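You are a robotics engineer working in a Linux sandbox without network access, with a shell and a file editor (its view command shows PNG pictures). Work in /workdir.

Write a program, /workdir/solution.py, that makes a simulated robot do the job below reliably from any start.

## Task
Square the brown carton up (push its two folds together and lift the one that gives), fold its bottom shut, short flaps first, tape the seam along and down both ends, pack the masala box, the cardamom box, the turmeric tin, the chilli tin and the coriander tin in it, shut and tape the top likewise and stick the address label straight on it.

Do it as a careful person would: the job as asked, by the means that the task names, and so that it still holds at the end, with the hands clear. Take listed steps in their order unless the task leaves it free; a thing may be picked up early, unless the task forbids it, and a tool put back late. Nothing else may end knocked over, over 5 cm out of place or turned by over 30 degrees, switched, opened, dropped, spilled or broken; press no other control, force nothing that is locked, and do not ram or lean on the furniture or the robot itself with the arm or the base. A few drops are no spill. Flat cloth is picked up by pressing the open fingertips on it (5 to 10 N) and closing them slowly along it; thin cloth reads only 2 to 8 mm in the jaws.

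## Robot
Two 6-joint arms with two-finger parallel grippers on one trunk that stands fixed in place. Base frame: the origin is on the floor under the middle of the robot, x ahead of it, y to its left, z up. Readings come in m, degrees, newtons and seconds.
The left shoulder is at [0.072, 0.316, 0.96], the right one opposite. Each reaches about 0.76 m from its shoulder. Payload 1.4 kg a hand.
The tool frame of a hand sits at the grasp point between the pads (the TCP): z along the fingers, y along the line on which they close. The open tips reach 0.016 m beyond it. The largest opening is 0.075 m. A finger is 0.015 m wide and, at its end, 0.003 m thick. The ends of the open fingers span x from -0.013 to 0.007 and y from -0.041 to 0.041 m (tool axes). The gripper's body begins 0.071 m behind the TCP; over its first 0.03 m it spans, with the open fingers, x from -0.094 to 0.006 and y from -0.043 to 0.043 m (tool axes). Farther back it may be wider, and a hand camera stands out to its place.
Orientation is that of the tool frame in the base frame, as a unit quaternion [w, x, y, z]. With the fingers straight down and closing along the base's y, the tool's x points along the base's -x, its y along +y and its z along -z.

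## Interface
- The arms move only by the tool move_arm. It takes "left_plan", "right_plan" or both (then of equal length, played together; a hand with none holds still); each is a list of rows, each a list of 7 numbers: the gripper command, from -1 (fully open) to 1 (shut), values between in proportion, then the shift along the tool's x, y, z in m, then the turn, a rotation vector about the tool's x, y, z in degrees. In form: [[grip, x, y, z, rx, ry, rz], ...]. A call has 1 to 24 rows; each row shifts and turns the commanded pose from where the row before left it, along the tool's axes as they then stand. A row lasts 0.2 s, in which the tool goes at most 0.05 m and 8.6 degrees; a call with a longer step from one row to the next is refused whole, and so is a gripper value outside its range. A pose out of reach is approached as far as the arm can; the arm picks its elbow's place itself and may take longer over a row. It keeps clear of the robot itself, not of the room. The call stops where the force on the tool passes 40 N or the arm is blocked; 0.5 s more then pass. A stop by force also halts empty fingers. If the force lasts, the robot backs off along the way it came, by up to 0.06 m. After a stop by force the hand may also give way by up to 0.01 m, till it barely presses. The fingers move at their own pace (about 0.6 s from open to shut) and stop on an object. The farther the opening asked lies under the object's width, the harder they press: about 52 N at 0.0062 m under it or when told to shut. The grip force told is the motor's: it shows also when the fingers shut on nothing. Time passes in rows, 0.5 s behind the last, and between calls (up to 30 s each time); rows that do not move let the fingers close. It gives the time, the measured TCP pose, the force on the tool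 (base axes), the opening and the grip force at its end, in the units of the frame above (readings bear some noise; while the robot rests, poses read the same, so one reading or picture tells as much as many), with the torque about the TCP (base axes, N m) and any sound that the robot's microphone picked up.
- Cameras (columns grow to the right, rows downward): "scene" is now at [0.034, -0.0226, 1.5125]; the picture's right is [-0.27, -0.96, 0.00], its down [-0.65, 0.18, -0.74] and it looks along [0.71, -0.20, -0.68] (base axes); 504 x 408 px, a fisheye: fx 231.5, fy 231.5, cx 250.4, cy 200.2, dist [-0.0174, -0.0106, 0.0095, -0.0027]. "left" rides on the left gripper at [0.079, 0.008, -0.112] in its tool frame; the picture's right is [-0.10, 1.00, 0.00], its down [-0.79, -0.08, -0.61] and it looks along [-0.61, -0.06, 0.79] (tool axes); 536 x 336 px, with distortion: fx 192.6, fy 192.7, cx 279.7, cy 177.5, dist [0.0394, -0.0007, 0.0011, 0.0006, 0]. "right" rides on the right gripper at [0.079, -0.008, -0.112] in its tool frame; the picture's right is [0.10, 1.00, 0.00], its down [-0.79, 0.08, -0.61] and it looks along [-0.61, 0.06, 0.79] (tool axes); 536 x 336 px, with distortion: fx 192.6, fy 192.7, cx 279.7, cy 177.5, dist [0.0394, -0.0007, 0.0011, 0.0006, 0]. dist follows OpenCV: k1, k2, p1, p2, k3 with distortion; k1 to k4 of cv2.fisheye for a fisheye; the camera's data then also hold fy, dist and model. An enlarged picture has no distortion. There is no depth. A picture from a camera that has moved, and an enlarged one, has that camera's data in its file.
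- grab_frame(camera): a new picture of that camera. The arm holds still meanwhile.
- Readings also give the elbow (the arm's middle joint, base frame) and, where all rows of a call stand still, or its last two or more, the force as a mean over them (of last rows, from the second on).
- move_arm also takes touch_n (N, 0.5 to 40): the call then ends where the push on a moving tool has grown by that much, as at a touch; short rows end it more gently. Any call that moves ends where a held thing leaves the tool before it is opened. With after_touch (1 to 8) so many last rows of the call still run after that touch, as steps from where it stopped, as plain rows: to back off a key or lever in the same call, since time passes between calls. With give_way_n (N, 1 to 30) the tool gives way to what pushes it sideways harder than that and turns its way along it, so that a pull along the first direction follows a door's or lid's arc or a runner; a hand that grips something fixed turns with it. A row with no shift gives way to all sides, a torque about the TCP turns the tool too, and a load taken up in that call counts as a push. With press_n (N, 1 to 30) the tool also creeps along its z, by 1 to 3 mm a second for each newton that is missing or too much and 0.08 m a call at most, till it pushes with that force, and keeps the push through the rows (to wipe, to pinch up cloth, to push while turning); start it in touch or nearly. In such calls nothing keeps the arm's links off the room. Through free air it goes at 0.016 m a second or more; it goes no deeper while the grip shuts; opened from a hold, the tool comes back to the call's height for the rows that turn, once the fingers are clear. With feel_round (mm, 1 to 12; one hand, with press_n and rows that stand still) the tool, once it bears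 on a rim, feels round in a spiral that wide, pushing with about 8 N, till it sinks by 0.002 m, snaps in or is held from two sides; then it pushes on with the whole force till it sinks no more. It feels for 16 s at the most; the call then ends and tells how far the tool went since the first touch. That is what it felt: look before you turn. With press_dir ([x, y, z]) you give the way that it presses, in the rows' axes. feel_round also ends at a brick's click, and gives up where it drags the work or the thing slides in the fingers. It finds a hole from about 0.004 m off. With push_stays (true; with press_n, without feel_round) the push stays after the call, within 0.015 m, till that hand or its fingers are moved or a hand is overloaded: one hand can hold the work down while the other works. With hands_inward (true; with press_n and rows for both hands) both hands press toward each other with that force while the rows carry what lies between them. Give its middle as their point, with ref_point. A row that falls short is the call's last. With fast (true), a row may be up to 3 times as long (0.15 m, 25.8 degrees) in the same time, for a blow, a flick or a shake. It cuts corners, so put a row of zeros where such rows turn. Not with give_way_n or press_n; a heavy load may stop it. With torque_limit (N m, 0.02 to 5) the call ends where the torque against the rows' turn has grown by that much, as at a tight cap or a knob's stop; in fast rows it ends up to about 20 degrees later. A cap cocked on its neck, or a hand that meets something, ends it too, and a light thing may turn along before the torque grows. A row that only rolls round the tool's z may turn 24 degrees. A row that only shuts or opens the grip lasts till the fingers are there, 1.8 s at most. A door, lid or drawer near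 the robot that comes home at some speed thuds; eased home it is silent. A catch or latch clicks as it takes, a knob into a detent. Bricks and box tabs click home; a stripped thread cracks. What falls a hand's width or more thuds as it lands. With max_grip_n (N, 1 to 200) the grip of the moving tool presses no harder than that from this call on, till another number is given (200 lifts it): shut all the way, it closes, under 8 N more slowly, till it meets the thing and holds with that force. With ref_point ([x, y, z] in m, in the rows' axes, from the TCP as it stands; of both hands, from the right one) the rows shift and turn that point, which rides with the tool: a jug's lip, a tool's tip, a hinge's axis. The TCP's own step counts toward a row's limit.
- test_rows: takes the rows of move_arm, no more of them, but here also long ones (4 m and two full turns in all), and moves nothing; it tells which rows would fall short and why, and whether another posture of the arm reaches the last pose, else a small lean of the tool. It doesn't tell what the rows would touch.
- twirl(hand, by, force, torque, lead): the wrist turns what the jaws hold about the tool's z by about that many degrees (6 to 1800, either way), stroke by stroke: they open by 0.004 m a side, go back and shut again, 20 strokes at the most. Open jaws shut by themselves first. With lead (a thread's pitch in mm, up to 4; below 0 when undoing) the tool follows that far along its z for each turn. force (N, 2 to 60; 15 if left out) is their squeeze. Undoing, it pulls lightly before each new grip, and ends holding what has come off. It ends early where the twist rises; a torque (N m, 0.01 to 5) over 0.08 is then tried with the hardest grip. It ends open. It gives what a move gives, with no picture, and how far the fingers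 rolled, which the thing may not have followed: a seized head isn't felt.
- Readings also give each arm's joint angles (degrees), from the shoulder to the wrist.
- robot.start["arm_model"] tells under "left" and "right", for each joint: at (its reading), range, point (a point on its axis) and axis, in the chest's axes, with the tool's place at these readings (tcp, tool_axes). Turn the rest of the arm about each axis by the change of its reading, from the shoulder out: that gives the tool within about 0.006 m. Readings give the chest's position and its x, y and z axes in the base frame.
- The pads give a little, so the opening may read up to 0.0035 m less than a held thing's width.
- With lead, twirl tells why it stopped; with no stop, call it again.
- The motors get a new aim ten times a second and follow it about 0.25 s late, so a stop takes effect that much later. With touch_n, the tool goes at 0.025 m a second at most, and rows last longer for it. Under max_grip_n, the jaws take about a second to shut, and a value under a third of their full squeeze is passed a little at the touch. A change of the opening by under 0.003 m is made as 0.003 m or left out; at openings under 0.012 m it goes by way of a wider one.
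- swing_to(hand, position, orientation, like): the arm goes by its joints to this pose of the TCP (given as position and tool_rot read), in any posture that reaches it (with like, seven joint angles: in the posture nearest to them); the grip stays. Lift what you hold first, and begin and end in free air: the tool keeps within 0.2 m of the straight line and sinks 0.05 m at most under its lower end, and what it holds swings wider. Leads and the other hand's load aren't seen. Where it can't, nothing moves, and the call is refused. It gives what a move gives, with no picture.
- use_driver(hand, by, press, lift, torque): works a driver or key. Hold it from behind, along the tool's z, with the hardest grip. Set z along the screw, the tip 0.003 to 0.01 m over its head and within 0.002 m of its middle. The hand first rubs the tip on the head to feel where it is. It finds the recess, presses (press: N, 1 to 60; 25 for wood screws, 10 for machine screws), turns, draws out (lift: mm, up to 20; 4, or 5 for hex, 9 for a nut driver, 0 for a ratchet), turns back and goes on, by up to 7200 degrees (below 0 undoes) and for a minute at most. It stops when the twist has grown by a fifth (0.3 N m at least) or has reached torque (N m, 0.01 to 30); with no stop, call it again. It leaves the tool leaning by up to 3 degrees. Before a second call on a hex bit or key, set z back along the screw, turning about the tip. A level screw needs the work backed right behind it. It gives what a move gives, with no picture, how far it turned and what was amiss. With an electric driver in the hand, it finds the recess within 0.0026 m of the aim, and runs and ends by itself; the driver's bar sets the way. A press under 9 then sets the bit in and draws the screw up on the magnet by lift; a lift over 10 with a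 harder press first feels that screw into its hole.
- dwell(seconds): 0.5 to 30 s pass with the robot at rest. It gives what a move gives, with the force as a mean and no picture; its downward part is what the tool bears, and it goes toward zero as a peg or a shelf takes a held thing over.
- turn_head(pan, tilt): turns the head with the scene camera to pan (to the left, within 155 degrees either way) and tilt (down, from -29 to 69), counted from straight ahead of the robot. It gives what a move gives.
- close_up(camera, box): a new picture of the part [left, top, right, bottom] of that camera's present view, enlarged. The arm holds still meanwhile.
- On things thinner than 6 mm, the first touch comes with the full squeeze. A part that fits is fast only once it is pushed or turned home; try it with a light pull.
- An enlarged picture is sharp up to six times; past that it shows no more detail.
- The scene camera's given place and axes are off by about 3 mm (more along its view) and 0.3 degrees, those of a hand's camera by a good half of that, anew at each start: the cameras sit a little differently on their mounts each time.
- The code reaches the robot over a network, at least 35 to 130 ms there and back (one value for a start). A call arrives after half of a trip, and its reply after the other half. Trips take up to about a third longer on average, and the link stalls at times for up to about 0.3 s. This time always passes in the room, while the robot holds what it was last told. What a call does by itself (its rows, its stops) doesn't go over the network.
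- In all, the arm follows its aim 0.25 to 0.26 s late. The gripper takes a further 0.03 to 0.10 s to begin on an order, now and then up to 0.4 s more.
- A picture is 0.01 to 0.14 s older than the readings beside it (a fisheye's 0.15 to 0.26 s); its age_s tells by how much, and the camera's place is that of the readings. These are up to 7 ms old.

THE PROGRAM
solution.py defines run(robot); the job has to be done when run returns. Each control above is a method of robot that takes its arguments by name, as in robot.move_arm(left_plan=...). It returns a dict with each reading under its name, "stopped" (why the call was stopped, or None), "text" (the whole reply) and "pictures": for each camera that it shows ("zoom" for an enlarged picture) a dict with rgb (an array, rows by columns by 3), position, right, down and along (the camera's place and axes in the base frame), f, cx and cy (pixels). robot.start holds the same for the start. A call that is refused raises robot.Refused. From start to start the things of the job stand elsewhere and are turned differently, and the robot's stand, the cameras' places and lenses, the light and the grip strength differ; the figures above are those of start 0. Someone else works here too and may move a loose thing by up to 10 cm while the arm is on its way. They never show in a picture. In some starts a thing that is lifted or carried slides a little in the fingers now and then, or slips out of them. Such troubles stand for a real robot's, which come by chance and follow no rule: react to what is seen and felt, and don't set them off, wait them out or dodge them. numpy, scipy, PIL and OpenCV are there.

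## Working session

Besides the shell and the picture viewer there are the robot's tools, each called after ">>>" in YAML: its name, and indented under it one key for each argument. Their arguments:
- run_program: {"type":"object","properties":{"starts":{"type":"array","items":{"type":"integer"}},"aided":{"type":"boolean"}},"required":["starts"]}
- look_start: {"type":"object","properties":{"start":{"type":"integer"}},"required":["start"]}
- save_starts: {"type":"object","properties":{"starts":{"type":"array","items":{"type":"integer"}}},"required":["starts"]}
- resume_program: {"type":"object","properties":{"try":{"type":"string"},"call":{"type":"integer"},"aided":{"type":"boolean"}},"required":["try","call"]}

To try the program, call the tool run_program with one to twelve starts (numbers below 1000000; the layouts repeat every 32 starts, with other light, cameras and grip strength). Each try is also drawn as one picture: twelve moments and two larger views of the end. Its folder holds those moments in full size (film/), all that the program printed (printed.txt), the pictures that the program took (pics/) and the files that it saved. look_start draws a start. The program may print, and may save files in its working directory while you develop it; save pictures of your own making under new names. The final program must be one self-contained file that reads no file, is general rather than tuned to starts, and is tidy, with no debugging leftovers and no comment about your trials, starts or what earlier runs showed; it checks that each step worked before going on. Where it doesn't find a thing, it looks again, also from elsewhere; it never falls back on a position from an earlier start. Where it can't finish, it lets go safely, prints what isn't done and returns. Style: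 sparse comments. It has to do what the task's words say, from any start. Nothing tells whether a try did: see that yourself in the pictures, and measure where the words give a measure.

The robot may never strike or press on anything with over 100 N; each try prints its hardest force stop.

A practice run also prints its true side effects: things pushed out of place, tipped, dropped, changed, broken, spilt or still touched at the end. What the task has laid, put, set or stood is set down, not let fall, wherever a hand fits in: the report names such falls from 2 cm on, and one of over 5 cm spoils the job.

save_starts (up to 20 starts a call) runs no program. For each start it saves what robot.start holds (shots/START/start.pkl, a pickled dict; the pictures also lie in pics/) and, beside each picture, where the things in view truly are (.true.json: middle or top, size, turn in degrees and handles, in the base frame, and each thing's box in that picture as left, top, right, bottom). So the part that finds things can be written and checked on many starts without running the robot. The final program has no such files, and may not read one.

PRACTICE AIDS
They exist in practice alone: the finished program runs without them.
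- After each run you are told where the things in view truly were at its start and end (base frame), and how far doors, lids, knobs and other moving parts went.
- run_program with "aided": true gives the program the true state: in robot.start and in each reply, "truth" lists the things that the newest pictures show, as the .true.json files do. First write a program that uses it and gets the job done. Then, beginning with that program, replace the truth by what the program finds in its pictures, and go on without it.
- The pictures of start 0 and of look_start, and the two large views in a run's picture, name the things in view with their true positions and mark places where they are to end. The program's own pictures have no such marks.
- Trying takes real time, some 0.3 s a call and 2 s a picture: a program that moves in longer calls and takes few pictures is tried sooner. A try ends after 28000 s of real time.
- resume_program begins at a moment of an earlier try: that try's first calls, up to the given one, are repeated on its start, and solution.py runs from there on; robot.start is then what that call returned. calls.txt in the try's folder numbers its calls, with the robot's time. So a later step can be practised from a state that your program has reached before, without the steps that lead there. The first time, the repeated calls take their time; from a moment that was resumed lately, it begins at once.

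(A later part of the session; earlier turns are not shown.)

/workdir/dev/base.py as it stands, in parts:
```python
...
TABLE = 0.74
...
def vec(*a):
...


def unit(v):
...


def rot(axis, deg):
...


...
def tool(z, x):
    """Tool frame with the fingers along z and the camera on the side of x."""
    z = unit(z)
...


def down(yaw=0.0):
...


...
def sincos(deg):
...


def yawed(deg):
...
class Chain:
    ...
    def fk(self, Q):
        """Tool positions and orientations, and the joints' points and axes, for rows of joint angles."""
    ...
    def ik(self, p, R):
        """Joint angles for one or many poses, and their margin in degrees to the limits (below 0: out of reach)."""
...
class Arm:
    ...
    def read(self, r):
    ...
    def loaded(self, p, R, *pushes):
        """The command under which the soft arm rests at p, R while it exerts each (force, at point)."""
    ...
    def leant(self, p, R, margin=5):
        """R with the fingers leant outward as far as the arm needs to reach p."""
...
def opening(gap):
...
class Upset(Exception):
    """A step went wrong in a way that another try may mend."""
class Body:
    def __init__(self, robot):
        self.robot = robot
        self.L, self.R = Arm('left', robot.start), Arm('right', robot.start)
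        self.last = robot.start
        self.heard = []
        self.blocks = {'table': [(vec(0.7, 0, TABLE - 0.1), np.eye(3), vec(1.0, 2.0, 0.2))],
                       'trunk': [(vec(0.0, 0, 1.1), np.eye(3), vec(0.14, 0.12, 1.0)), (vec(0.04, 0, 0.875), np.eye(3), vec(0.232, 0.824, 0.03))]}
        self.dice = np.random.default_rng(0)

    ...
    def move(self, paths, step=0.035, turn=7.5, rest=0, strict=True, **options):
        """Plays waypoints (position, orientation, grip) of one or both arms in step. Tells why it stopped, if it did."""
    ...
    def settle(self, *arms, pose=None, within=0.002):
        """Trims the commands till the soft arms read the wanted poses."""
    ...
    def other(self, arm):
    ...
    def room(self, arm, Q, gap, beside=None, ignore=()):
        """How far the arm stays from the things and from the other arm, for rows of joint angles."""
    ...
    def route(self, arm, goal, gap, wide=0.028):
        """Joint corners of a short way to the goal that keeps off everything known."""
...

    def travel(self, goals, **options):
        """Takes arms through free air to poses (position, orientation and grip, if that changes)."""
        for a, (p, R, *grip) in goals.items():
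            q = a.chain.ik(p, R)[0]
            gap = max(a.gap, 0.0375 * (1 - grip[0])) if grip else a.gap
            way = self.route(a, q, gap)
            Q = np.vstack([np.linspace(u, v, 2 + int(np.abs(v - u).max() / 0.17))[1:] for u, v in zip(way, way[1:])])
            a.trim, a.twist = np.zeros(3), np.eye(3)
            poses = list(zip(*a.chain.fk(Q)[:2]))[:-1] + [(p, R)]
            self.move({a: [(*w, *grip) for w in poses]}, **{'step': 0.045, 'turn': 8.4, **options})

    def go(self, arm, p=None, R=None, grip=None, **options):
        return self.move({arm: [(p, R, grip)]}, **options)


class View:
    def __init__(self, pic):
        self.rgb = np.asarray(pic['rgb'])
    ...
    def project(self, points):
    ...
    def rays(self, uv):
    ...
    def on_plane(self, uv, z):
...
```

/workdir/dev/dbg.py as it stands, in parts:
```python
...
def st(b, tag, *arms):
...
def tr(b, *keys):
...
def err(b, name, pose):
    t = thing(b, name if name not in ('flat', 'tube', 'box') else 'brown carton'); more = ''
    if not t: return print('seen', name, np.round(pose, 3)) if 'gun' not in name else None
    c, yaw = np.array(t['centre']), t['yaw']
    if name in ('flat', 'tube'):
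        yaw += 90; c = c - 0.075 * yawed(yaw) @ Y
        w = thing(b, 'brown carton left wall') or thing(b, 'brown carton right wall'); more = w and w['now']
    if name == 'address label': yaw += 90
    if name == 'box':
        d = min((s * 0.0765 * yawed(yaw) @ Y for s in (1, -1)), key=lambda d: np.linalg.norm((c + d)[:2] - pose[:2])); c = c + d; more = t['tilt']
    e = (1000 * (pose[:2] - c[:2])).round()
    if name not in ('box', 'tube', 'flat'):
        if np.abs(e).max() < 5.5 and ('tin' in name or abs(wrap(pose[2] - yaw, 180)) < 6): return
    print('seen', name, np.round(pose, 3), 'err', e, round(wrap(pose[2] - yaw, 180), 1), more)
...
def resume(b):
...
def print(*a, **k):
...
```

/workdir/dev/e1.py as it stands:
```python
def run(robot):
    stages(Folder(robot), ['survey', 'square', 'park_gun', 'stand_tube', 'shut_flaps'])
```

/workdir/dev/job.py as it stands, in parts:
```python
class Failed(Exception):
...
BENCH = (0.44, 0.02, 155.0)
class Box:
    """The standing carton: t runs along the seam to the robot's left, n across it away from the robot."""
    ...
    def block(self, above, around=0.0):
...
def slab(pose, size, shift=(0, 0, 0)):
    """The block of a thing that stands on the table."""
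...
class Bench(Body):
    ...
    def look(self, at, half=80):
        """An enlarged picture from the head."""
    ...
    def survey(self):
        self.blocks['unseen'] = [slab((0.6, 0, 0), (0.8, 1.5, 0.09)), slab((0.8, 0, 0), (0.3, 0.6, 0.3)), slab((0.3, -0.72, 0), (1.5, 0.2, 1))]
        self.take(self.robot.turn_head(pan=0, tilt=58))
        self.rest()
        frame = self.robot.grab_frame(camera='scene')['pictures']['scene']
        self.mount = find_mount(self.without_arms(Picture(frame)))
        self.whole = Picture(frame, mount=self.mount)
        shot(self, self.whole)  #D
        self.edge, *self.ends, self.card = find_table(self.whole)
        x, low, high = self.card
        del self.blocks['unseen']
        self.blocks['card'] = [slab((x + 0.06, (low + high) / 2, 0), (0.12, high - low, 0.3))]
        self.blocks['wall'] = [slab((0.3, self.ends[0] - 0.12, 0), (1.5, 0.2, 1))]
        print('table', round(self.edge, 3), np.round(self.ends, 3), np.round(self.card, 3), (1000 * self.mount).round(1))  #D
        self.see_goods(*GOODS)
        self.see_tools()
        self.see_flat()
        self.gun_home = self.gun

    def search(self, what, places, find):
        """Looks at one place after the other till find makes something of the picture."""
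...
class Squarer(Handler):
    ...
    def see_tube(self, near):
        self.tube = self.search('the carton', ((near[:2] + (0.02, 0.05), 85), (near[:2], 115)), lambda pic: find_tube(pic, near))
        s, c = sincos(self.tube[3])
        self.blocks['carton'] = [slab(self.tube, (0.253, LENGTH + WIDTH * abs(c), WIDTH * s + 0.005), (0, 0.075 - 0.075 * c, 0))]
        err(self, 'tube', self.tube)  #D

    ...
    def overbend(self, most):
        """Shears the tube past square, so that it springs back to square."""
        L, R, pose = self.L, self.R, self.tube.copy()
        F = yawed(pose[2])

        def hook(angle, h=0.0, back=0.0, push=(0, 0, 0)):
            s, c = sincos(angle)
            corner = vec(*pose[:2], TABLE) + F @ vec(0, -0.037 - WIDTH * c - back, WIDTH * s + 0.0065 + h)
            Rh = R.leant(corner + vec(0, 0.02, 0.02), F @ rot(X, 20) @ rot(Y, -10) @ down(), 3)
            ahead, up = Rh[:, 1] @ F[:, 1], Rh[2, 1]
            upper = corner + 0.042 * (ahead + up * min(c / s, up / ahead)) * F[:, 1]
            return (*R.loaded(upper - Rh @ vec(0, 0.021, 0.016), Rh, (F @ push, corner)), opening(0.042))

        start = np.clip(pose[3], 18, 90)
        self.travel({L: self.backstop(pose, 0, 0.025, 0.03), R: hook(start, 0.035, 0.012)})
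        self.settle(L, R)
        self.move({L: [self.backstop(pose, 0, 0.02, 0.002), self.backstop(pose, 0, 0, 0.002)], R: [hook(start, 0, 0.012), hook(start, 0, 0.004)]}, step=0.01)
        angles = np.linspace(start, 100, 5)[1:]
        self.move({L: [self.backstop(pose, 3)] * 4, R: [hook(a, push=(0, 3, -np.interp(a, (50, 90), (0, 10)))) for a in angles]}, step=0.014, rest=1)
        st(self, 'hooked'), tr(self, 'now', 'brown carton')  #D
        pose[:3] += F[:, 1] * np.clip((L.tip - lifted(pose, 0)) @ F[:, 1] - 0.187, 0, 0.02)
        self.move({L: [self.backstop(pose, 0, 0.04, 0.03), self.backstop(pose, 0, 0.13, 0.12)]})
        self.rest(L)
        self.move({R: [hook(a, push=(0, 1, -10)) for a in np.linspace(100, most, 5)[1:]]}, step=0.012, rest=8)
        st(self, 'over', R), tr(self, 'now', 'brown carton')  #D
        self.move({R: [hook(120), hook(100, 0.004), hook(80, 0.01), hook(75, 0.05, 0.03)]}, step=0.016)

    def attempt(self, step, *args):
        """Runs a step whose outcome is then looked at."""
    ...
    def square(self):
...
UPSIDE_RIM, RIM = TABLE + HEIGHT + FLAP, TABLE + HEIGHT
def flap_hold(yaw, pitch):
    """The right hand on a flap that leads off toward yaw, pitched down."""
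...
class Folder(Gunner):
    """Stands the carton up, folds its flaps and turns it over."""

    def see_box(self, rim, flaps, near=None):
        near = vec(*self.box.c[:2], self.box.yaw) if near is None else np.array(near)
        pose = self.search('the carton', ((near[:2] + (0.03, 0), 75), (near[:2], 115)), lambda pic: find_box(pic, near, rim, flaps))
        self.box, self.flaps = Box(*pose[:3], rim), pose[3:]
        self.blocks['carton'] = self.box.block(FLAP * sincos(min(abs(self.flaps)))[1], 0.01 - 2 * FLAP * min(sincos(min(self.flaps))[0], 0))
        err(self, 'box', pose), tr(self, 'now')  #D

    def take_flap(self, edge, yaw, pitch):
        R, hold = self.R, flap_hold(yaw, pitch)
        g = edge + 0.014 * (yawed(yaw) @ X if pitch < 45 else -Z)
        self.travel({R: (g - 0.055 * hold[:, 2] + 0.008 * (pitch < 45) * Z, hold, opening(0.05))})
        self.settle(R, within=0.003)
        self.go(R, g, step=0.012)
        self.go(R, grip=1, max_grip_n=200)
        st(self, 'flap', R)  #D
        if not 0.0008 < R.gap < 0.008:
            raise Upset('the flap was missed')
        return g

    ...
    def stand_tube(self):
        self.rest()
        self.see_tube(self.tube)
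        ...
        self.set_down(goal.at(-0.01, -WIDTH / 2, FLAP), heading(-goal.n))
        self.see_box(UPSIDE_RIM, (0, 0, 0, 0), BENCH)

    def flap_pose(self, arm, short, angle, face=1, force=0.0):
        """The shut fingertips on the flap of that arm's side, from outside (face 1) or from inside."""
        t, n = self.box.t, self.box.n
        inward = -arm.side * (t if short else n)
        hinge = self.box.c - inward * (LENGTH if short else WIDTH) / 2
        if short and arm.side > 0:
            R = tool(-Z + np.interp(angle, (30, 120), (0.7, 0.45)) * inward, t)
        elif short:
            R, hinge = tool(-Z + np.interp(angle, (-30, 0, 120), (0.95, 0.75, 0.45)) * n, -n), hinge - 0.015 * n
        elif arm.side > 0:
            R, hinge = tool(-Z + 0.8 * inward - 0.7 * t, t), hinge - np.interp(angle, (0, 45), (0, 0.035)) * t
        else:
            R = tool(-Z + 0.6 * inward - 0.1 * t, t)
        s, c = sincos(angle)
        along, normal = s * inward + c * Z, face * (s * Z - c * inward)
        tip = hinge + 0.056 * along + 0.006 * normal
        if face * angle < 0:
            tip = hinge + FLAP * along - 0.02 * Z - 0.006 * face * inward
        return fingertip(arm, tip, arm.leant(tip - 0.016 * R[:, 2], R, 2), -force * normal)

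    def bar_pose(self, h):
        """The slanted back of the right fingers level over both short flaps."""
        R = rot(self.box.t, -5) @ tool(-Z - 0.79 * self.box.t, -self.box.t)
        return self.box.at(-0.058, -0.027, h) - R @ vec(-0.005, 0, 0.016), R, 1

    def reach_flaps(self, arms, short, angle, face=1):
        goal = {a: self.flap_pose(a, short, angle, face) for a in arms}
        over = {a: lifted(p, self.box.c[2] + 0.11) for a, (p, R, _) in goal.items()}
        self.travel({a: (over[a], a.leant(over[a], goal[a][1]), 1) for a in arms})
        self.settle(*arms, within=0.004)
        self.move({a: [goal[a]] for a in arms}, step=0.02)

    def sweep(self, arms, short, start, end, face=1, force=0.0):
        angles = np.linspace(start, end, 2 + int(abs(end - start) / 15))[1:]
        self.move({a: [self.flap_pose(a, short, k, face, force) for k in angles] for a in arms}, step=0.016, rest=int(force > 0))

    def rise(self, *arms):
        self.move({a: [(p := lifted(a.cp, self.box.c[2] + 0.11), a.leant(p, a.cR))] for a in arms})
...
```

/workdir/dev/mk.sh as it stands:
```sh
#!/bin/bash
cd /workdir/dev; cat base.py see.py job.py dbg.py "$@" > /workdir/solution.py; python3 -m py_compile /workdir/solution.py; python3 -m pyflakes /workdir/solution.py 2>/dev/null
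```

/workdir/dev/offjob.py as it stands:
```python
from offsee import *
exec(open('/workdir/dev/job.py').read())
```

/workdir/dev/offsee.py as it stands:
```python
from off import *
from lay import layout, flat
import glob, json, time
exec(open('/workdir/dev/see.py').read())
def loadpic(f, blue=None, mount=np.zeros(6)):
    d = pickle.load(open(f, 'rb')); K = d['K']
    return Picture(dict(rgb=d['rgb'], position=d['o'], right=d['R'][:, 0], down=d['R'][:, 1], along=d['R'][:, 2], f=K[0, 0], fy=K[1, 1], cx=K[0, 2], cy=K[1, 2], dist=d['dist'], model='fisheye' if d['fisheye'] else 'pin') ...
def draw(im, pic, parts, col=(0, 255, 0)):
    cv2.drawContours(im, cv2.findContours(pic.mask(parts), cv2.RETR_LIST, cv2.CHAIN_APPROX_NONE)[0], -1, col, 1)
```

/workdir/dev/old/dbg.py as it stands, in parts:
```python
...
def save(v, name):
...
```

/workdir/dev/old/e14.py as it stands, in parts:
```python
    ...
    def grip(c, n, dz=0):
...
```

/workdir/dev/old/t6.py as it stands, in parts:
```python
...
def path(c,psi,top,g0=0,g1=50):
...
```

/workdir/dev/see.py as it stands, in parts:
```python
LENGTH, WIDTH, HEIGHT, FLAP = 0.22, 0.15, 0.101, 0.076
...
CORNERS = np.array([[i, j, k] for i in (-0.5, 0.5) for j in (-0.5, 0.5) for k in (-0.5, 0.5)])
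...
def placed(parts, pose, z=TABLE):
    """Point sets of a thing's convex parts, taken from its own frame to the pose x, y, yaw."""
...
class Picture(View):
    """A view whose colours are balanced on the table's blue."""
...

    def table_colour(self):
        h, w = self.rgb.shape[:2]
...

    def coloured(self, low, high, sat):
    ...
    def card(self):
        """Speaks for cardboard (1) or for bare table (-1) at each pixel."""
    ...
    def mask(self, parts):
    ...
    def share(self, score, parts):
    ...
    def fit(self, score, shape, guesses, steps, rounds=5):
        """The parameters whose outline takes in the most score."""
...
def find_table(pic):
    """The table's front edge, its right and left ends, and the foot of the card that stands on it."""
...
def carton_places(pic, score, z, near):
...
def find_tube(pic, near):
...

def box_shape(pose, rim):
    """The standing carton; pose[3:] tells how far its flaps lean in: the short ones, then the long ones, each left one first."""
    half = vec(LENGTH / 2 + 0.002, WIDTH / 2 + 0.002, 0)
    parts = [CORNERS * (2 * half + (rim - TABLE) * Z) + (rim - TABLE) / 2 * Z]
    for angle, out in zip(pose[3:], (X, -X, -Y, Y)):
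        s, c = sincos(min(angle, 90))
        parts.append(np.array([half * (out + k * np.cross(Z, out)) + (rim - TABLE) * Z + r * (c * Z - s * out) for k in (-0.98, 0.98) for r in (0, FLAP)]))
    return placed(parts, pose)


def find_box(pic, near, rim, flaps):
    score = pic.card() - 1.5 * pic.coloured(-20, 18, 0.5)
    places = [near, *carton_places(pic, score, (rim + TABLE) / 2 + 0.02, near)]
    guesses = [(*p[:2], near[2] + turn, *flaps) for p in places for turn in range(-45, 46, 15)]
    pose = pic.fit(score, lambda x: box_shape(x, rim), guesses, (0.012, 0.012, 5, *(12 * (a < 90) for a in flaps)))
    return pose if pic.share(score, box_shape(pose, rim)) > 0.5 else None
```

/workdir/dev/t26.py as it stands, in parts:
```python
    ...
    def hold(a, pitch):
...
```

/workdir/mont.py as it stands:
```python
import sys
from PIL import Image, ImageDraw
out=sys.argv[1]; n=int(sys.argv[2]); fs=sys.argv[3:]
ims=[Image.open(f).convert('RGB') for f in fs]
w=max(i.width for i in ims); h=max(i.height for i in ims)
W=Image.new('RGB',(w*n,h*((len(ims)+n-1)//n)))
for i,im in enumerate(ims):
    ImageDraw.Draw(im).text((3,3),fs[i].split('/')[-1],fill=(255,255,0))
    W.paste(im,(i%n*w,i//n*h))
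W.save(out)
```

```bash
cd /workdir/dev; cat > e2.py <<'E'
def run(robot):
    b = Folder(robot); resume(b); L, R = b.L, b.R
    b.reach_flaps((L, R), True, -15); tr(b, 'now', 'brown carton')
    last = -15
    for a in (0, 20, 45, 70, 100):
        b.sweep((L, R), True, last, a, force=2); last = a
        st(b, a); b.look(b.box.c, 60); tr(b, 'now', 'brown carton')
E
./mk.sh e2.py
```

```text
(no output)
```

>>> resume_program:
  try: "068_start41"
  call: 123
  aided: true

```text
start 41: the program ran to its end; ended at 281 s after 16 calls; force stops 0; side effects: spice carton front bottom is still touched; spice carton left bottom is still touched; spice carton right bottom is still touched; picture: runs/069_start41/film.png
truly, at the start (base frame, m): brown carton middle [0.349, 0.067, 0.742], turned -60.0 degrees; masala box middle [0.557, 0.134, 0.758], turned -92.0 degrees; brown carton inside top [0.31, 0.045, 0.818], turned -60.0 degrees; cardamom box middle [0.511, 0.26, 0.758], turned 78.0 degrees; turmeric tin middle [0.226, 0.338, 0.76], turned 32.0 degrees; chilli tin middle [0.391, 0.3, 0.76], turned 45.0 degrees; coriander tin middle [0.252, 0.466, 0.76], turned -110.0 degrees; address label middle [0.325, -0.476, 0.815], turned -81.0 degrees; brown carton front bottom flap middle [0.272, 0.023, 0.742], turned to 0.0 degrees (shut 90.0, open 0.0); brown carton left bottom flap middle [0.258, 0.056, 0.748], turned to 0.0 degrees (shut 90.0, open 0.0); brown carton back bottom flap middle [0.345, -0.107, 0.751], turned to 0.0 degrees (shut 90.0, open 0.0); brown carton left wall middle [0.332, 0.098, 0.748], turned to 2.0 degrees (shut 90.0, open 0.0); brown carton back wall middle [0.423, -0.063, 0.751], turned to 178.0 degrees (shut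 90.0, open 0.0); brown carton left top flap middle [0.405, 0.14, 0.748], turned to 0.0 degrees (shut 90.0, open 0.0); brown carton front top flap middle [0.426, 0.111, 0.742], turned to 0.0 degrees (shut 90.0, open 0.0); brown carton back top flap middle [0.5, -0.019, 0.751], turned to 0.0 degrees (shut 90.0, open 0.0)
truly, at the end (base frame, m): brown carton middle [0.519, 0.017, 0.866], turned 176.0 degrees; masala box middle [0.461, 0.534, 0.758], turned -149.0 degrees; brown carton inside top [0.514, -0.06, 0.911], turned 176.0 degrees; cardamom box middle [0.506, 0.43, 0.758], turned 17.0 degrees; turmeric tin middle [0.226, 0.338, 0.76], turned 32.0 degrees; chilli tin middle [0.386, 0.416, 0.76], turned 64.0 degrees; coriander tin middle [0.252, 0.466, 0.76], turned -110.0 degrees; address label middle [0.325, -0.476, 0.815], turned -81.0 degrees; brown carton left bottom flap middle [0.555, -0.007, 0.951], turned to 11.0 degrees (shut 90.0, open 0.0); brown carton back bottom flap middle [0.373, -0.032, 0.954], turned to -12.3 degrees (shut 90.0, open 0.0); brown carton front bottom flap middle [0.52, 0.031, 0.953], turned to -21.0 degrees (shut 90.0, open 0.0); brown carton left wall middle [0.557, -0.014, 0.866], turned to 18.7 degrees (shut 90.0, open 0.0); brown carton right bottom flap middle [0.339, -0.002, 0.95], turned to 13.4 degrees (shut 90.0, open 0.0); brown carton back wall middle [0.374, -0.024, 0.866], turned to 161.3 degrees (shut 90.0, open 0.0); brown carton right wall middle [0.336, 0.006, 0.866], turned to 18.7 degrees (shut 90.0, open 0.0); brown carton left top flap middle [0.557, -0.014, 0.782], turned to 0.0 degrees (shut 90.0, open 0.0)
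truly, parts that move: brown carton front bottom flap turns from 90 (shut) to 0 (open) degrees: 0 at the start, -21 to 0.5 on the way, -21 at the end; brown carton left bottom flap turns from 90 (shut) to 0 (open) degrees: 0 at the start, 0 to 11 on the way, 11 at the end; brown carton back bottom flap turns from 90 (shut) to 0 (open) degrees: 0 at the start, -15.9 to 2.3 on the way, -12.3 at the end; brown carton left wall turns from 90 (shut) to 0 (open) degrees: 2 at the start, 2 to 135 on the way, 18.7 at the end; brown carton back wall turns from 90 (shut) to 0 (open) degrees: 178 at the start, 45 to 178 on the way, 161.3 at the end; brown carton left top flap turns from 90 (shut) to 0 (open) degrees: 0 at the start, 0 to 0 on the way, 0 at the end; brown carton front top flap turns from 90 (shut) to 0 (open) degrees: 0 at the start, 0 to 1.4 on the way, 1.3 at the end; brown carton back top flap turns from 90 (shut) to 0 (open) degrees: 0 at the start, 0 to 0 on the way, -0 at the end
```

```bash
cd /workdir; ./lg 069; python3 mont.py /tmp/a.png 3 runs/069_start41/p00[1-5]*.png
```

```text
#### /workdir/runs/069_start41
resumed after stand_tube 0.0011
 truth: bbf=-1 bc [0.506, 0.064, 0.866] 154.0 tilt 90 btf=0 bw=104 fbf=0 lbf=0 ltf=0 lw=76
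 0 l t275 [0.368 0.044 0.992] e [-1 -2 0] F [-3 0 1] gap 0.0
 0 r t275 [ 0.568 -0.07 0.981] e [10 1 -2] F [ 1 -1 -1] gap 0.0
 truth: bbf=-1 bc [0.52, 0.049, 0.866] 157.0 tilt 90 bw=104 fbf=0 lbf=5 ltf=0 lw=76 rbf=4 rw=76
 20 l t277 [0.384 0.037 0.989] e [-1 -2 1] F [-6 3 0] gap 0.0
 20 r t277 [ 0.551 -0.063 0.981] e [11 1 -1] F [-3 -2 -3] gap 0.0
 truth: bbf=-2 bc [0.503, 0.024, 0.866] 171.0 tilt 90 bw=123 fbf=-2 lbf=8 ltf=0 lw=57 rbf=7 rw=57
 45 l t278 [0.405 0.027 0.982] e [ 3 -4 7] F [-7 5 3] gap 0.0
 45 r t278 [ 0.535 -0.055 0.97 ] e [12 0 -1] F [7 0 2] gap 0.0
 truth: bbf=-4 bc [0.512, 0.02, 0.866] 173.0 tilt 90 bw=141 fbf=-6 lbf=9 ltf=0 lw=39 rbf=7 rw=39
 70 l t279 [0.419 0.02 0.966] e [ 6 -7 12] F [-7 3 8] gap 0.0
 70 r t279 [ 0.519 -0.05 0.95 ] e [ 7 0 -3] F [7 1 4] gap 0.0
 truth: bbf=-8 bc [0.519, 0.017, 0.866] 175.0 tilt 90 bw=154 fbf=-13 lbf=10 ltf=0 lw=26 rbf=10 rw=26
 100 l t281 [0.421 0.019 0.941] e [ 7 -8 17] F [-4 3 16] gap 0.0
 100 r t281 [ 0.517 -0.047 0.929] e [4 1 4] F [ 0 -4 4] gap 0.0
 truth: bbf=-12 bc [0.519, 0.017, 0.866] 176.0 tilt 90 bw=161 fbf=-21 lbf=11 ltf=0 lw=19 rbf=13 rw=19
```

View /tmp/a.png

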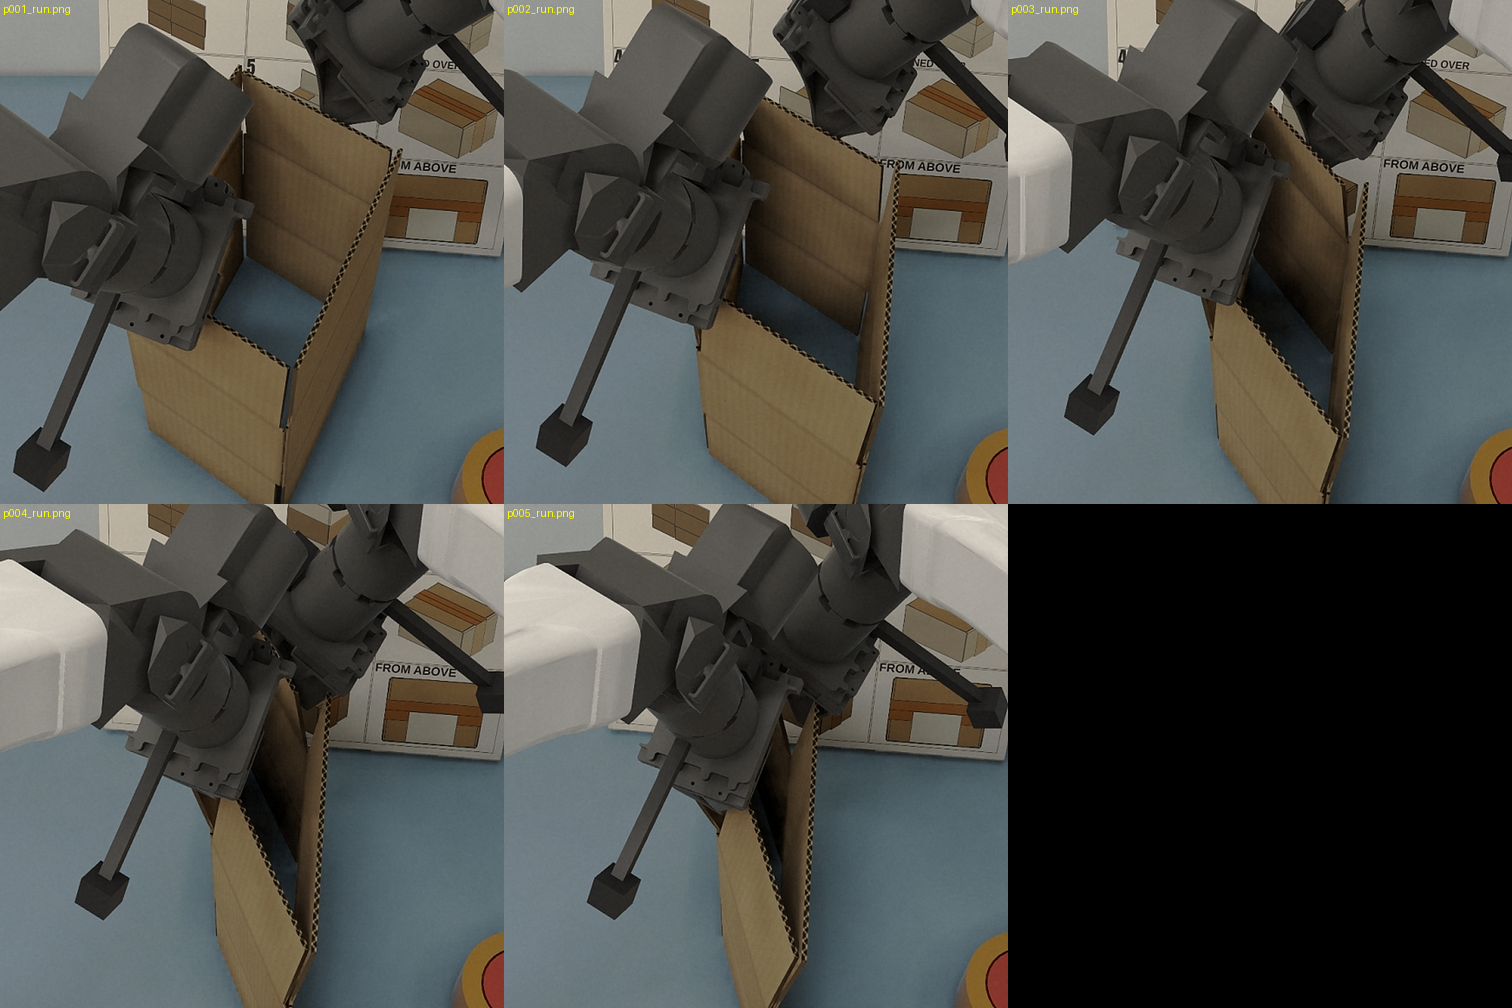

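```bash
cd /workdir; sed -n '114,119p' runs/068_start53/calls.txt | cut -c1-300; python3 - <<'E'
import sys; sys.path.insert(0,'dev')
from offjob import *
import pickle
m = pickle.load(open('runs/068_start53/mark_118_square.pkl','rb'))
class Rb: start = S
b = Folder(Rb); b.__dict__.update({k: v for k, v in m[2].items() if k != 'whole'})
b.L.q = b.L.chain.ik(vec(0, 0.54, 0.96), down(105))[0]
Rh = b.R.leant(vec(0.39, 0.06, 0.92), rot(X, 20) @ rot(Y, -10) @ down(), 3)
b.R.q = b.R.chain.ik(vec(0.385, 0.04, 0.95), Rh)[0]; b.R.gap = 0.042
goal = b.R.chain.ik(vec(0, -0.44, 0.96), down(-105))[0]
way = b.route(b.R, goal, 0.042); print(np.degrees(way))
for q in np.vstack([np.linspace(u, v, 2 + int(np.abs(v - u).max() / 0.17))[1:] for u, v in zip(way, way[1:])]):
    p, Rm, P, _ = b.R.chain.fk(q[None]); print(np.degrees(q).round(), p[0], P[0, 2], b.room(b.R, q, 0.042))
E
```

```text
114 259.3 s move_arm
115 262.4 s move_arm
116 263.4 s move_arm
117 263.5 s close_up
118 264.5 s move_arm
119 264.7 s close_up
[[  39.634   32.727   71.481   55.156   81.45    42.961]
 [  24.813   12.634   67.639   57.793   98.474   35.049]
 [-108.866  -41.696  122.064   72.823   87.935  -14.025]
 [-111.319  -16.679  123.352   73.333   90.002   -6.319]]
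[35. 26. 70. 56. 87. 40.] [ 0.423 -0.004  1.004] [ 0.172 -0.223  1.197] [0.032]
[30. 19. 69. 57. 93. 38.] [ 0.45  -0.055  1.059] [ 0.153 -0.247  1.209] [0.032]
[25. 13. 68. 58. 98. 35.] [ 0.463 -0.113  1.114] [ 0.13  -0.267  1.218] [0.032]
[15.  9. 72. 59. 98. 32.] [ 0.466 -0.188  1.114] [ 0.118 -0.284  1.221] [0.032]
[ 6.  5. 75. 60. 97. 28.] [ 0.456 -0.26   1.113] [ 0.102 -0.296  1.223] [0.032]
[-4.  1. 79. 61. 96. 25.] [ 0.435 -0.325  1.111] [ 0.084 -0.301  1.224] [0.032]
[-13.  -3.  83.  62.  95.  21.] [ 0.403 -0.382  1.108] [ 0.066 -0.301  1.224] [0.032]
[-23.  -7.  87.  63.  95.  18.] [ 0.364 -0.429  1.104] [ 0.05  -0.296  1.222] [0.032]
[-32. -11.  91.  64.  94.  14.] [ 0.319 -0.466  1.099] [ 0.036 -0.284  1.22 ] [0.032]
[-42. -15.  95.  65.  93.  11.] [ 0.271 -0.492  1.093] [ 0.026 -0.269  1.216] [0.032]
[-52. -18.  99.  66.  92.   7.] [ 0.222 -0.507  1.086] [ 0.021 -0.25   1.211] [0.032]
[-61. -22. 103.  67.  92.   4.] [ 0.175 -0.513  1.078] [ 0.021 -0.23   1.204] [0.032]
[-71. -26. 107.  69.  91.  -0.] [ 0.131 -0.51   1.069] [ 0.028 -0.209  1.197] [0.032]
[-80. -30. 110.  70.  90.  -4.] [ 0.091 -0.499  1.059] [ 0.041 -0.189  1.189] [0.032]
[-90. -34. 114.  71.  89.  -7.] [ 0.057 -0.482  1.048] [ 0.059 -0.173  1.179] [0.032]
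[-99. -38. 118.  72.  89. -11.] [ 0.029 -0.461  1.036] [ 0.083 -0.16   1.169] [0.032]
[-109.  -42.  122.   73.   88.  -14.] [ 0.008 -0.437  1.024] [ 0.11  -0.153  1.157] [0.032]
[-110.  -33.  122.   73.   89.  -11.] [ 0.004 -0.441  1.002] [ 0.102 -0.182  1.181] [0.032]
[-111.  -25.  123.   73.   89.   -9.] [ 0.002 -0.442  0.981] [ 0.092 -0.214  1.199] [0.032]
[-111.  -17.  123.   73.   90.   -6.] [-0.   -0.44  0.96] [ 0.08  -0.248  1.213] [0.032]
```

```bash
cd /workdir/dev; python3 - <<'E'
s = open('base.py').read()
s = s.replace("vec(0.14, 0.12, 1.0)", "vec(0.14, 0.2, 1.0)")
old = s[s.index("    def travel(self"):s.index("    def go(self")]
new = '''    def travel(self, goals, **options):
        """Takes arms through free air to poses (position, orientation and grip, if that changes)."""
        for a, (p, R, *grip) in goals.items():
            R = a.leant(p, R, 0)
            gap = max(a.gap, 0.0375 * (1 - grip[0])) if grip else a.gap
            for last in (False, True):
                way = self.route(a, a.chain.ik(p, R)[0], gap)
                Q = np.vstack([np.linspace(u, v, 2 + int(np.abs(v - u).max() / 0.17))[1:] for u, v in zip(way, way[1:])])
                a.trim, a.twist = np.zeros(3), np.eye(3)
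                poses = list(zip(*a.chain.fk(Q)[:2]))[:-1] + [(p, R)]
                why = self.move({a: [(*w, *grip) for w in poses]}, strict=last, **{'step': 0.045, 'turn': 8.4, **options})
                if not why:
                    break
                if 'out of reach' not in why:
                    raise Upset(why)

'''
s = s.replace(old, new)
open('base.py', 'w').write(s)

s = open('see.py').read()
old = s[s.index("def box_shape("):]
new = '''def box_shape(pose, rim):
    """The standing carton: x, y, yaw, its shear, and how far the flaps lean in (short left and right, long far and near)."""
    long, short = (LENGTH / 2 + 0.002) * X, yawed(-pose[3]) @ Y * -(WIDTH / 2 + 0.002)
    parts = [] if rim > TABLE + 0.15 else [np.array([i * long + j * short for i in (-1, 1) for j in (-1, 1)])]
    for angle, middle, half in zip(pose[4:], (long, -long, short, -short), (short, -short, -long, long)):
        s, c = sincos(min(angle, 90))
        lean, top = FLAP * (c * Z - s * unit(np.cross(Z, half))), (rim - TABLE) * Z
        parts.append(np.array([middle + k * half + h for k in (-1, 1) for h in (0 * Z, top)]))
        parts.append(np.array([middle + k * half + top + h for k in (-0.98, 0.98) for h in (0 * Z, lean)]))
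    return placed(parts, pose)


def find_box(pic, near, rim, flaps):
    brown = np.clip(pic.card(), 0, 1)
    score = 2 * brown - np.clip(pic.val / 0.15 - 0.6, 0, 1) - 2 * pic.coloured(-20, 18, 0.5)
    places = [near, *carton_places(pic, score, (rim + TABLE) / 2 + 0.02, near)]
    guesses = [(*p[:2], near[2] + turn, 0, *flaps) for p in places for turn in range(-45, 46, 15)]
    loose = max(flaps) < 30 and rim > TABLE + 0.15
    pose = pic.fit(score, lambda x: box_shape(x, rim), guesses, (0.012, 0.012, 5, 6 * loose, 0, 0, 0, 0), 3)
    pose = pic.fit(score, lambda x: box_shape(x, rim), [pose], (0.004, 0.004, 2, 2 * loose, *(10 * (a < 60) for a in flaps)), 4)
    return pose if pic.share(score, box_shape(pose, rim)) > 0.5 else None
'''
s = s.replace(old, new)
s = s.replace('''    def table_colour(self):''', '''    def ignore(self, other, mask):
        """Leaves out of all fits what the mask marks in another picture from the same place."""
        h, w = self.free.shape
        uv = other.project(self.o + self.rays(np.stack(np.meshgrid(np.arange(0, w, 3), np.arange(0, h, 3)), -1) + 1))
        self.free *= 1 - cv2.resize(cv2.remap(mask.astype(np.float32), uv.astype(np.float32), None, cv2.INTER_LINEAR), (w, h))
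        return self

    def table_colour(self):''')
open('see.py', 'w').write(s)
E
cat > t28.py <<'E'
from offjob import *
from PIL import Image
def load(f):
    d = pickle.load(open(f + '.pkl', 'rb')); K = d['K']
    p = Picture(dict(rgb=np.array(Image.open(f + '.png')), position=d['o'], right=d['R'][:, 0], down=d['R'][:, 1], along=d['R'][:, 2], f=K[0, 0], fy=K[1, 1], cx=K[0, 2], cy=K[1, 2], dist=d['dist'], model='fisheye' if d['fisheye'] else 'pin'), d['blue'])
    p.free = np.unpackbits(d['free'])[:p.free.size].reshape(p.free.shape).astype(np.float32); p.truth = d['truth']
    return p
if __name__ == '__main__':
  ims = []
  for f in sorted(glob.glob('/workdir/runs/068*/p*_see_box.png')):
    whole = load(f.rsplit('/', 1)[0] + '/p001_stages'); pic = load(f[:-4])
    x, low, high = find_table(whole)[3]
    m = whole.mask([CORNERS * (0.12, high - low, 0.3) + (x + 0.06, (low + high) / 2, TABLE + 0.15)]) & (whole.card() > 0.1)
    m[whole.on_plane(np.stack(np.meshgrid(np.arange(504), np.arange(408)), -1), TABLE)[..., 0] < x] = 0
    pic.ignore(whole, cv2.dilate(m, np.ones((3, 3), np.uint8)))
    t0 = time.time(); pose = find_box(pic, vec(*BENCH), UPSIDE_RIM, (0, 0, 0, 0)); print(f, pose, time.time() - t0)
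    im = (pic.rgb * (0.5 + 0.5 * pic.free[..., None])).astype(np.uint8)
    if pose is not None: draw(im, pic, box_shape(pose, UPSIDE_RIM))
    ims.append(im)
  Image.fromarray(np.hstack(ims)).save('/tmp/a.png')
E
python3 t28.py
```

```text
/workdir/runs/068_start41/p015_see_box.png [  0.458   0.004 154.3    14.125  -2.5     2.5    -1.25    0.   ] 0.3134298324584961
/workdir/runs/068_start41/p016_see_box.png [  0.499   0.099 134.525  26.15    3.75    0.    -10.     -5.   ] 0.36692357063293457
/workdir/runs/068_start53/p018_see_box.png [  0.456  -0.003 155.8    15.35   -1.25    2.5     0.      2.5  ] 0.29501891136169434
```

View /tmp/a.png

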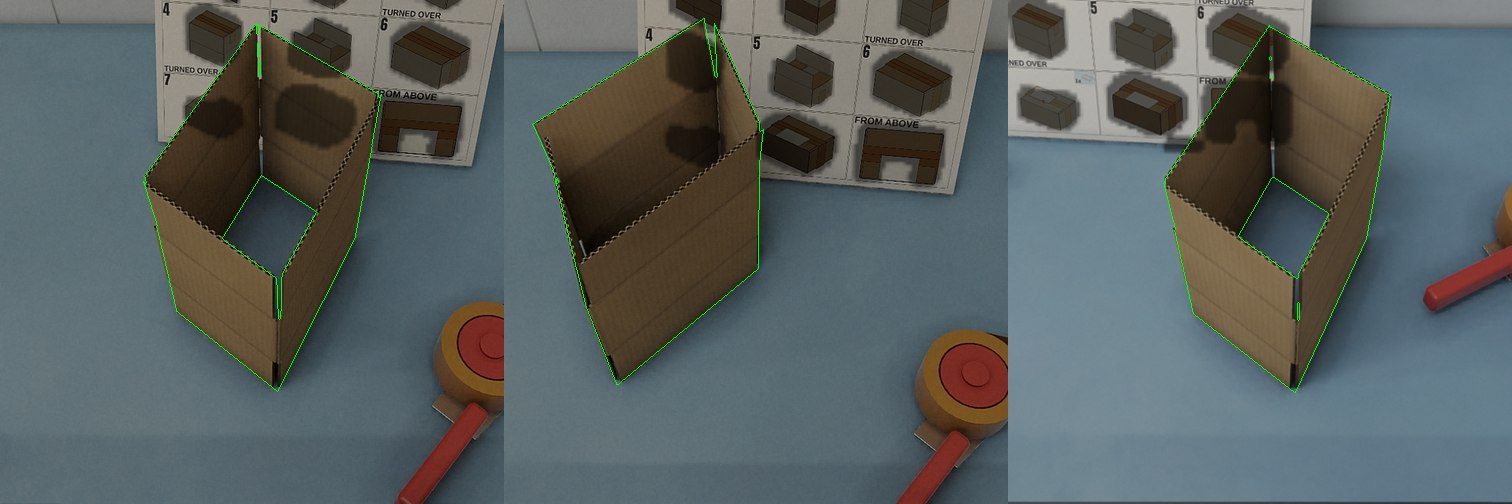

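```bash
cd /workdir/dev; python3 - <<'E'
s = open('job.py').read()
s = s.replace('''        self.blocks['card'] = [slab((x + 0.06, (low + high) / 2, 0), (0.12, high - low, 0.3))]
''', '''        self.blocks['card'] = [slab((x + 0.06, (low + high) / 2, 0), (0.12, high - low, 0.3))]
        upright = self.whole.mask([CORNERS * (0.08, high - low, 0.3) + (x + 0.05, (low + high) / 2, TABLE + 0.15)])
        self.drawings = cv2.dilate(upright & (self.whole.card() > 0.1), np.ones((3, 3), np.uint8))
''')
s = s.replace("lambda pic: find_tube(pic, near))", "\n                                lambda pic: find_tube(pic.ignore(self.whole, self.drawings), near))").replace("115)), \n", "115)),\n")
old = s[s.index("    def see_box("):s.index("    def take_flap(")]
new = '''    def see_box(self, rim, flaps, near=None):
        near = vec(*self.box.c[:2], self.box.yaw) if near is None else np.array(near)
        pose = self.search('the carton', ((near[:2] + (0.04, 0), 75), (near[:2], 115)),
                           lambda pic: find_box(pic.ignore(self.whole, self.drawings), near, rim, flaps))
        self.box, self.shear, self.flaps = Box(*pose[:3], rim), pose[3], pose[4:]
        self.blocks['carton'] = self.box.block(FLAP * sincos(min(abs(self.flaps)))[1], 0.01 - 2 * FLAP * min(sincos(min(self.flaps))[0], 0))
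        err(self, 'box', pose), tr(self, 'now')  #D

'''
s = s.replace(old, new)
s = s.replace('''        self.go(R, g, step=0.012)
        self.go(R, grip=1, max_grip_n=200)
        st(self, 'flap', R)  #D''', '''        self.go(R, g + 0.008 * lying * Z, step=0.012)
        self.move({R: [(g + h * lying * Z, hold, grip) for h, grip in ((0.013, 0.4), (0.019, 0.9), (0.021, 1))]}, max_grip_n=200, rest=2)
        st(self, 'flap', R), tr(self, 'now', 'brown carton')  #D''')
s = s.replace('''        R, hold = self.R, flap_hold(yaw, pitch)
        g = edge + 0.014 * (yawed(yaw) @ X if pitch < 45 else -Z)
        self.travel({R: (g - 0.055 * hold[:, 2] + 0.008 * (pitch < 45) * Z, hold, opening(0.05))})''', '''        R, hold, lying = self.R, flap_hold(yaw, pitch), pitch < 45
        g = edge + 0.014 * (yawed(yaw) @ X if lying else -Z)
        self.travel({R: (g - 0.055 * hold[:, 2], hold, opening(0.05))})''')
s = s.replace('''        self.see_box(UPSIDE_RIM, (0, 0, 0, 0), BENCH)
''', '''        self.see_box(UPSIDE_RIM, (0, 0, 0, 0), BENCH)

    def shear_back(self):
        """Holds both long flaps, carries the tube to its place and bends it a little past square."""
        L, R = self.L, self.R
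        now, goal = vec(*self.box.c[:2], self.box.yaw, self.shear), vec(*BENCH, -np.clip(0.9 * self.shear + 7 * np.sign(self.shear), -35, 35))

        def holds(pose, back=0.0, gap=0.0):
            box = Box(*pose[:3], UPSIDE_RIM + FLAP - 0.016)
            half = (WIDTH / 2 + 0.001) * yawed(-pose[3]) @ box.n
            hands = {L: (box.c + half, tool(-Z - 0.6 * box.t, box.t)), R: (box.c - half, flap_hold(box.yaw - 270, 90))}
            return {a: (p - back * Q[:, 2], Q, opening(gap)) for a, (p, Q) in hands.items()}

        def play(*way, **options):
            self.move({a: [w[a] for w in way] for a in (L, R)}, **options)

        self.travel(holds(now, 0.055, 0.045))
        self.settle(L, R, within=0.003)
        play(holds(now, 0, 0.045), step=0.014)
        play(holds(now), max_grip_n=200)
        st(self, 'both'), tr(self, 'now', 'brown carton')  #D
        if not all(0.0008 < a.gap < 0.008 for a in (L, R)):
            raise Upset('a flap was missed')
        play(*(holds(now + (goal - now) * s) for s in (0.25, 0.5, 0.75, 1)), step=0.012, turn=4, rest=3)
        st(self, 'bent'), tr(self, 'now', 'brown carton')  #D
        play(holds((*BENCH, 0)), step=0.012, rest=1)
        play(holds((*BENCH, 0), 0, 0.035))
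        self.blocks['carton'] = Box(*BENCH, UPSIDE_RIM).block(FLAP, 0.01)
        play(holds((*BENCH, 0), 0.055, 0.035))

    def true_tube(self):
        for _ in range(4):
            if abs(self.shear) < 3.5 and np.linalg.norm(self.box.c[:2] - BENCH[:2]) < 0.015 and abs(self.box.yaw - BENCH[2]) < 5:
                return
            self.attempt(self.shear_back)
            self.see_box(UPSIDE_RIM, (0, 0, 0, 0))
        if abs(self.shear) > 7:
            raise Failed('the carton does not stay square')
''')
# deeper hook
old = s[s.index("        def hook(angle"):s.index("        start = np.clip(pose[3], 18, 90)")]
new = '''        def hook(angle, h=0.0, back=0.0, push=(0, 0, 0)):
            s, c = sincos(angle)
            corner = vec(*pose[:2], TABLE) + F @ vec(0, -0.037 - WIDTH * c - back, WIDTH * s + np.interp(angle, (50, 80), (0, 0.0065)) + h)
            Rh = R.leant(corner + vec(0, 0.02, 0.02), F @ rot(X, np.interp(angle, (70, 110), (30, 20))) @ rot(Y, -10) @ down(), 3)
            ahead, up = Rh[:, 1] @ F[:, 1], Rh[2, 1]
            upper = corner + 0.042 * (ahead + up * min(c / s, up / ahead)) * F[:, 1]
            return (*R.loaded(upper - Rh @ vec(0, 0.021, 0.016), Rh, (F @ push, corner)), opening(0.042))

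'''
s = s.replace(old, new)
open('job.py', 'w').write(s)
s = open('dbg.py').read()
s = s.replace("d = min((s * 0.0765 * yawed(yaw) @ Y for s in (1, -1))", "d = min((s * 0.0765 * yawed(yaw - pose[3]) @ Y for s in (1, -1))")
open('dbg.py', 'w').write(s)
E
sed -i "s/'stand_tube', /'stand_tube', 'true_tube', /" e1.py; ./mk.sh e1.py
```

```text
(no output)
```

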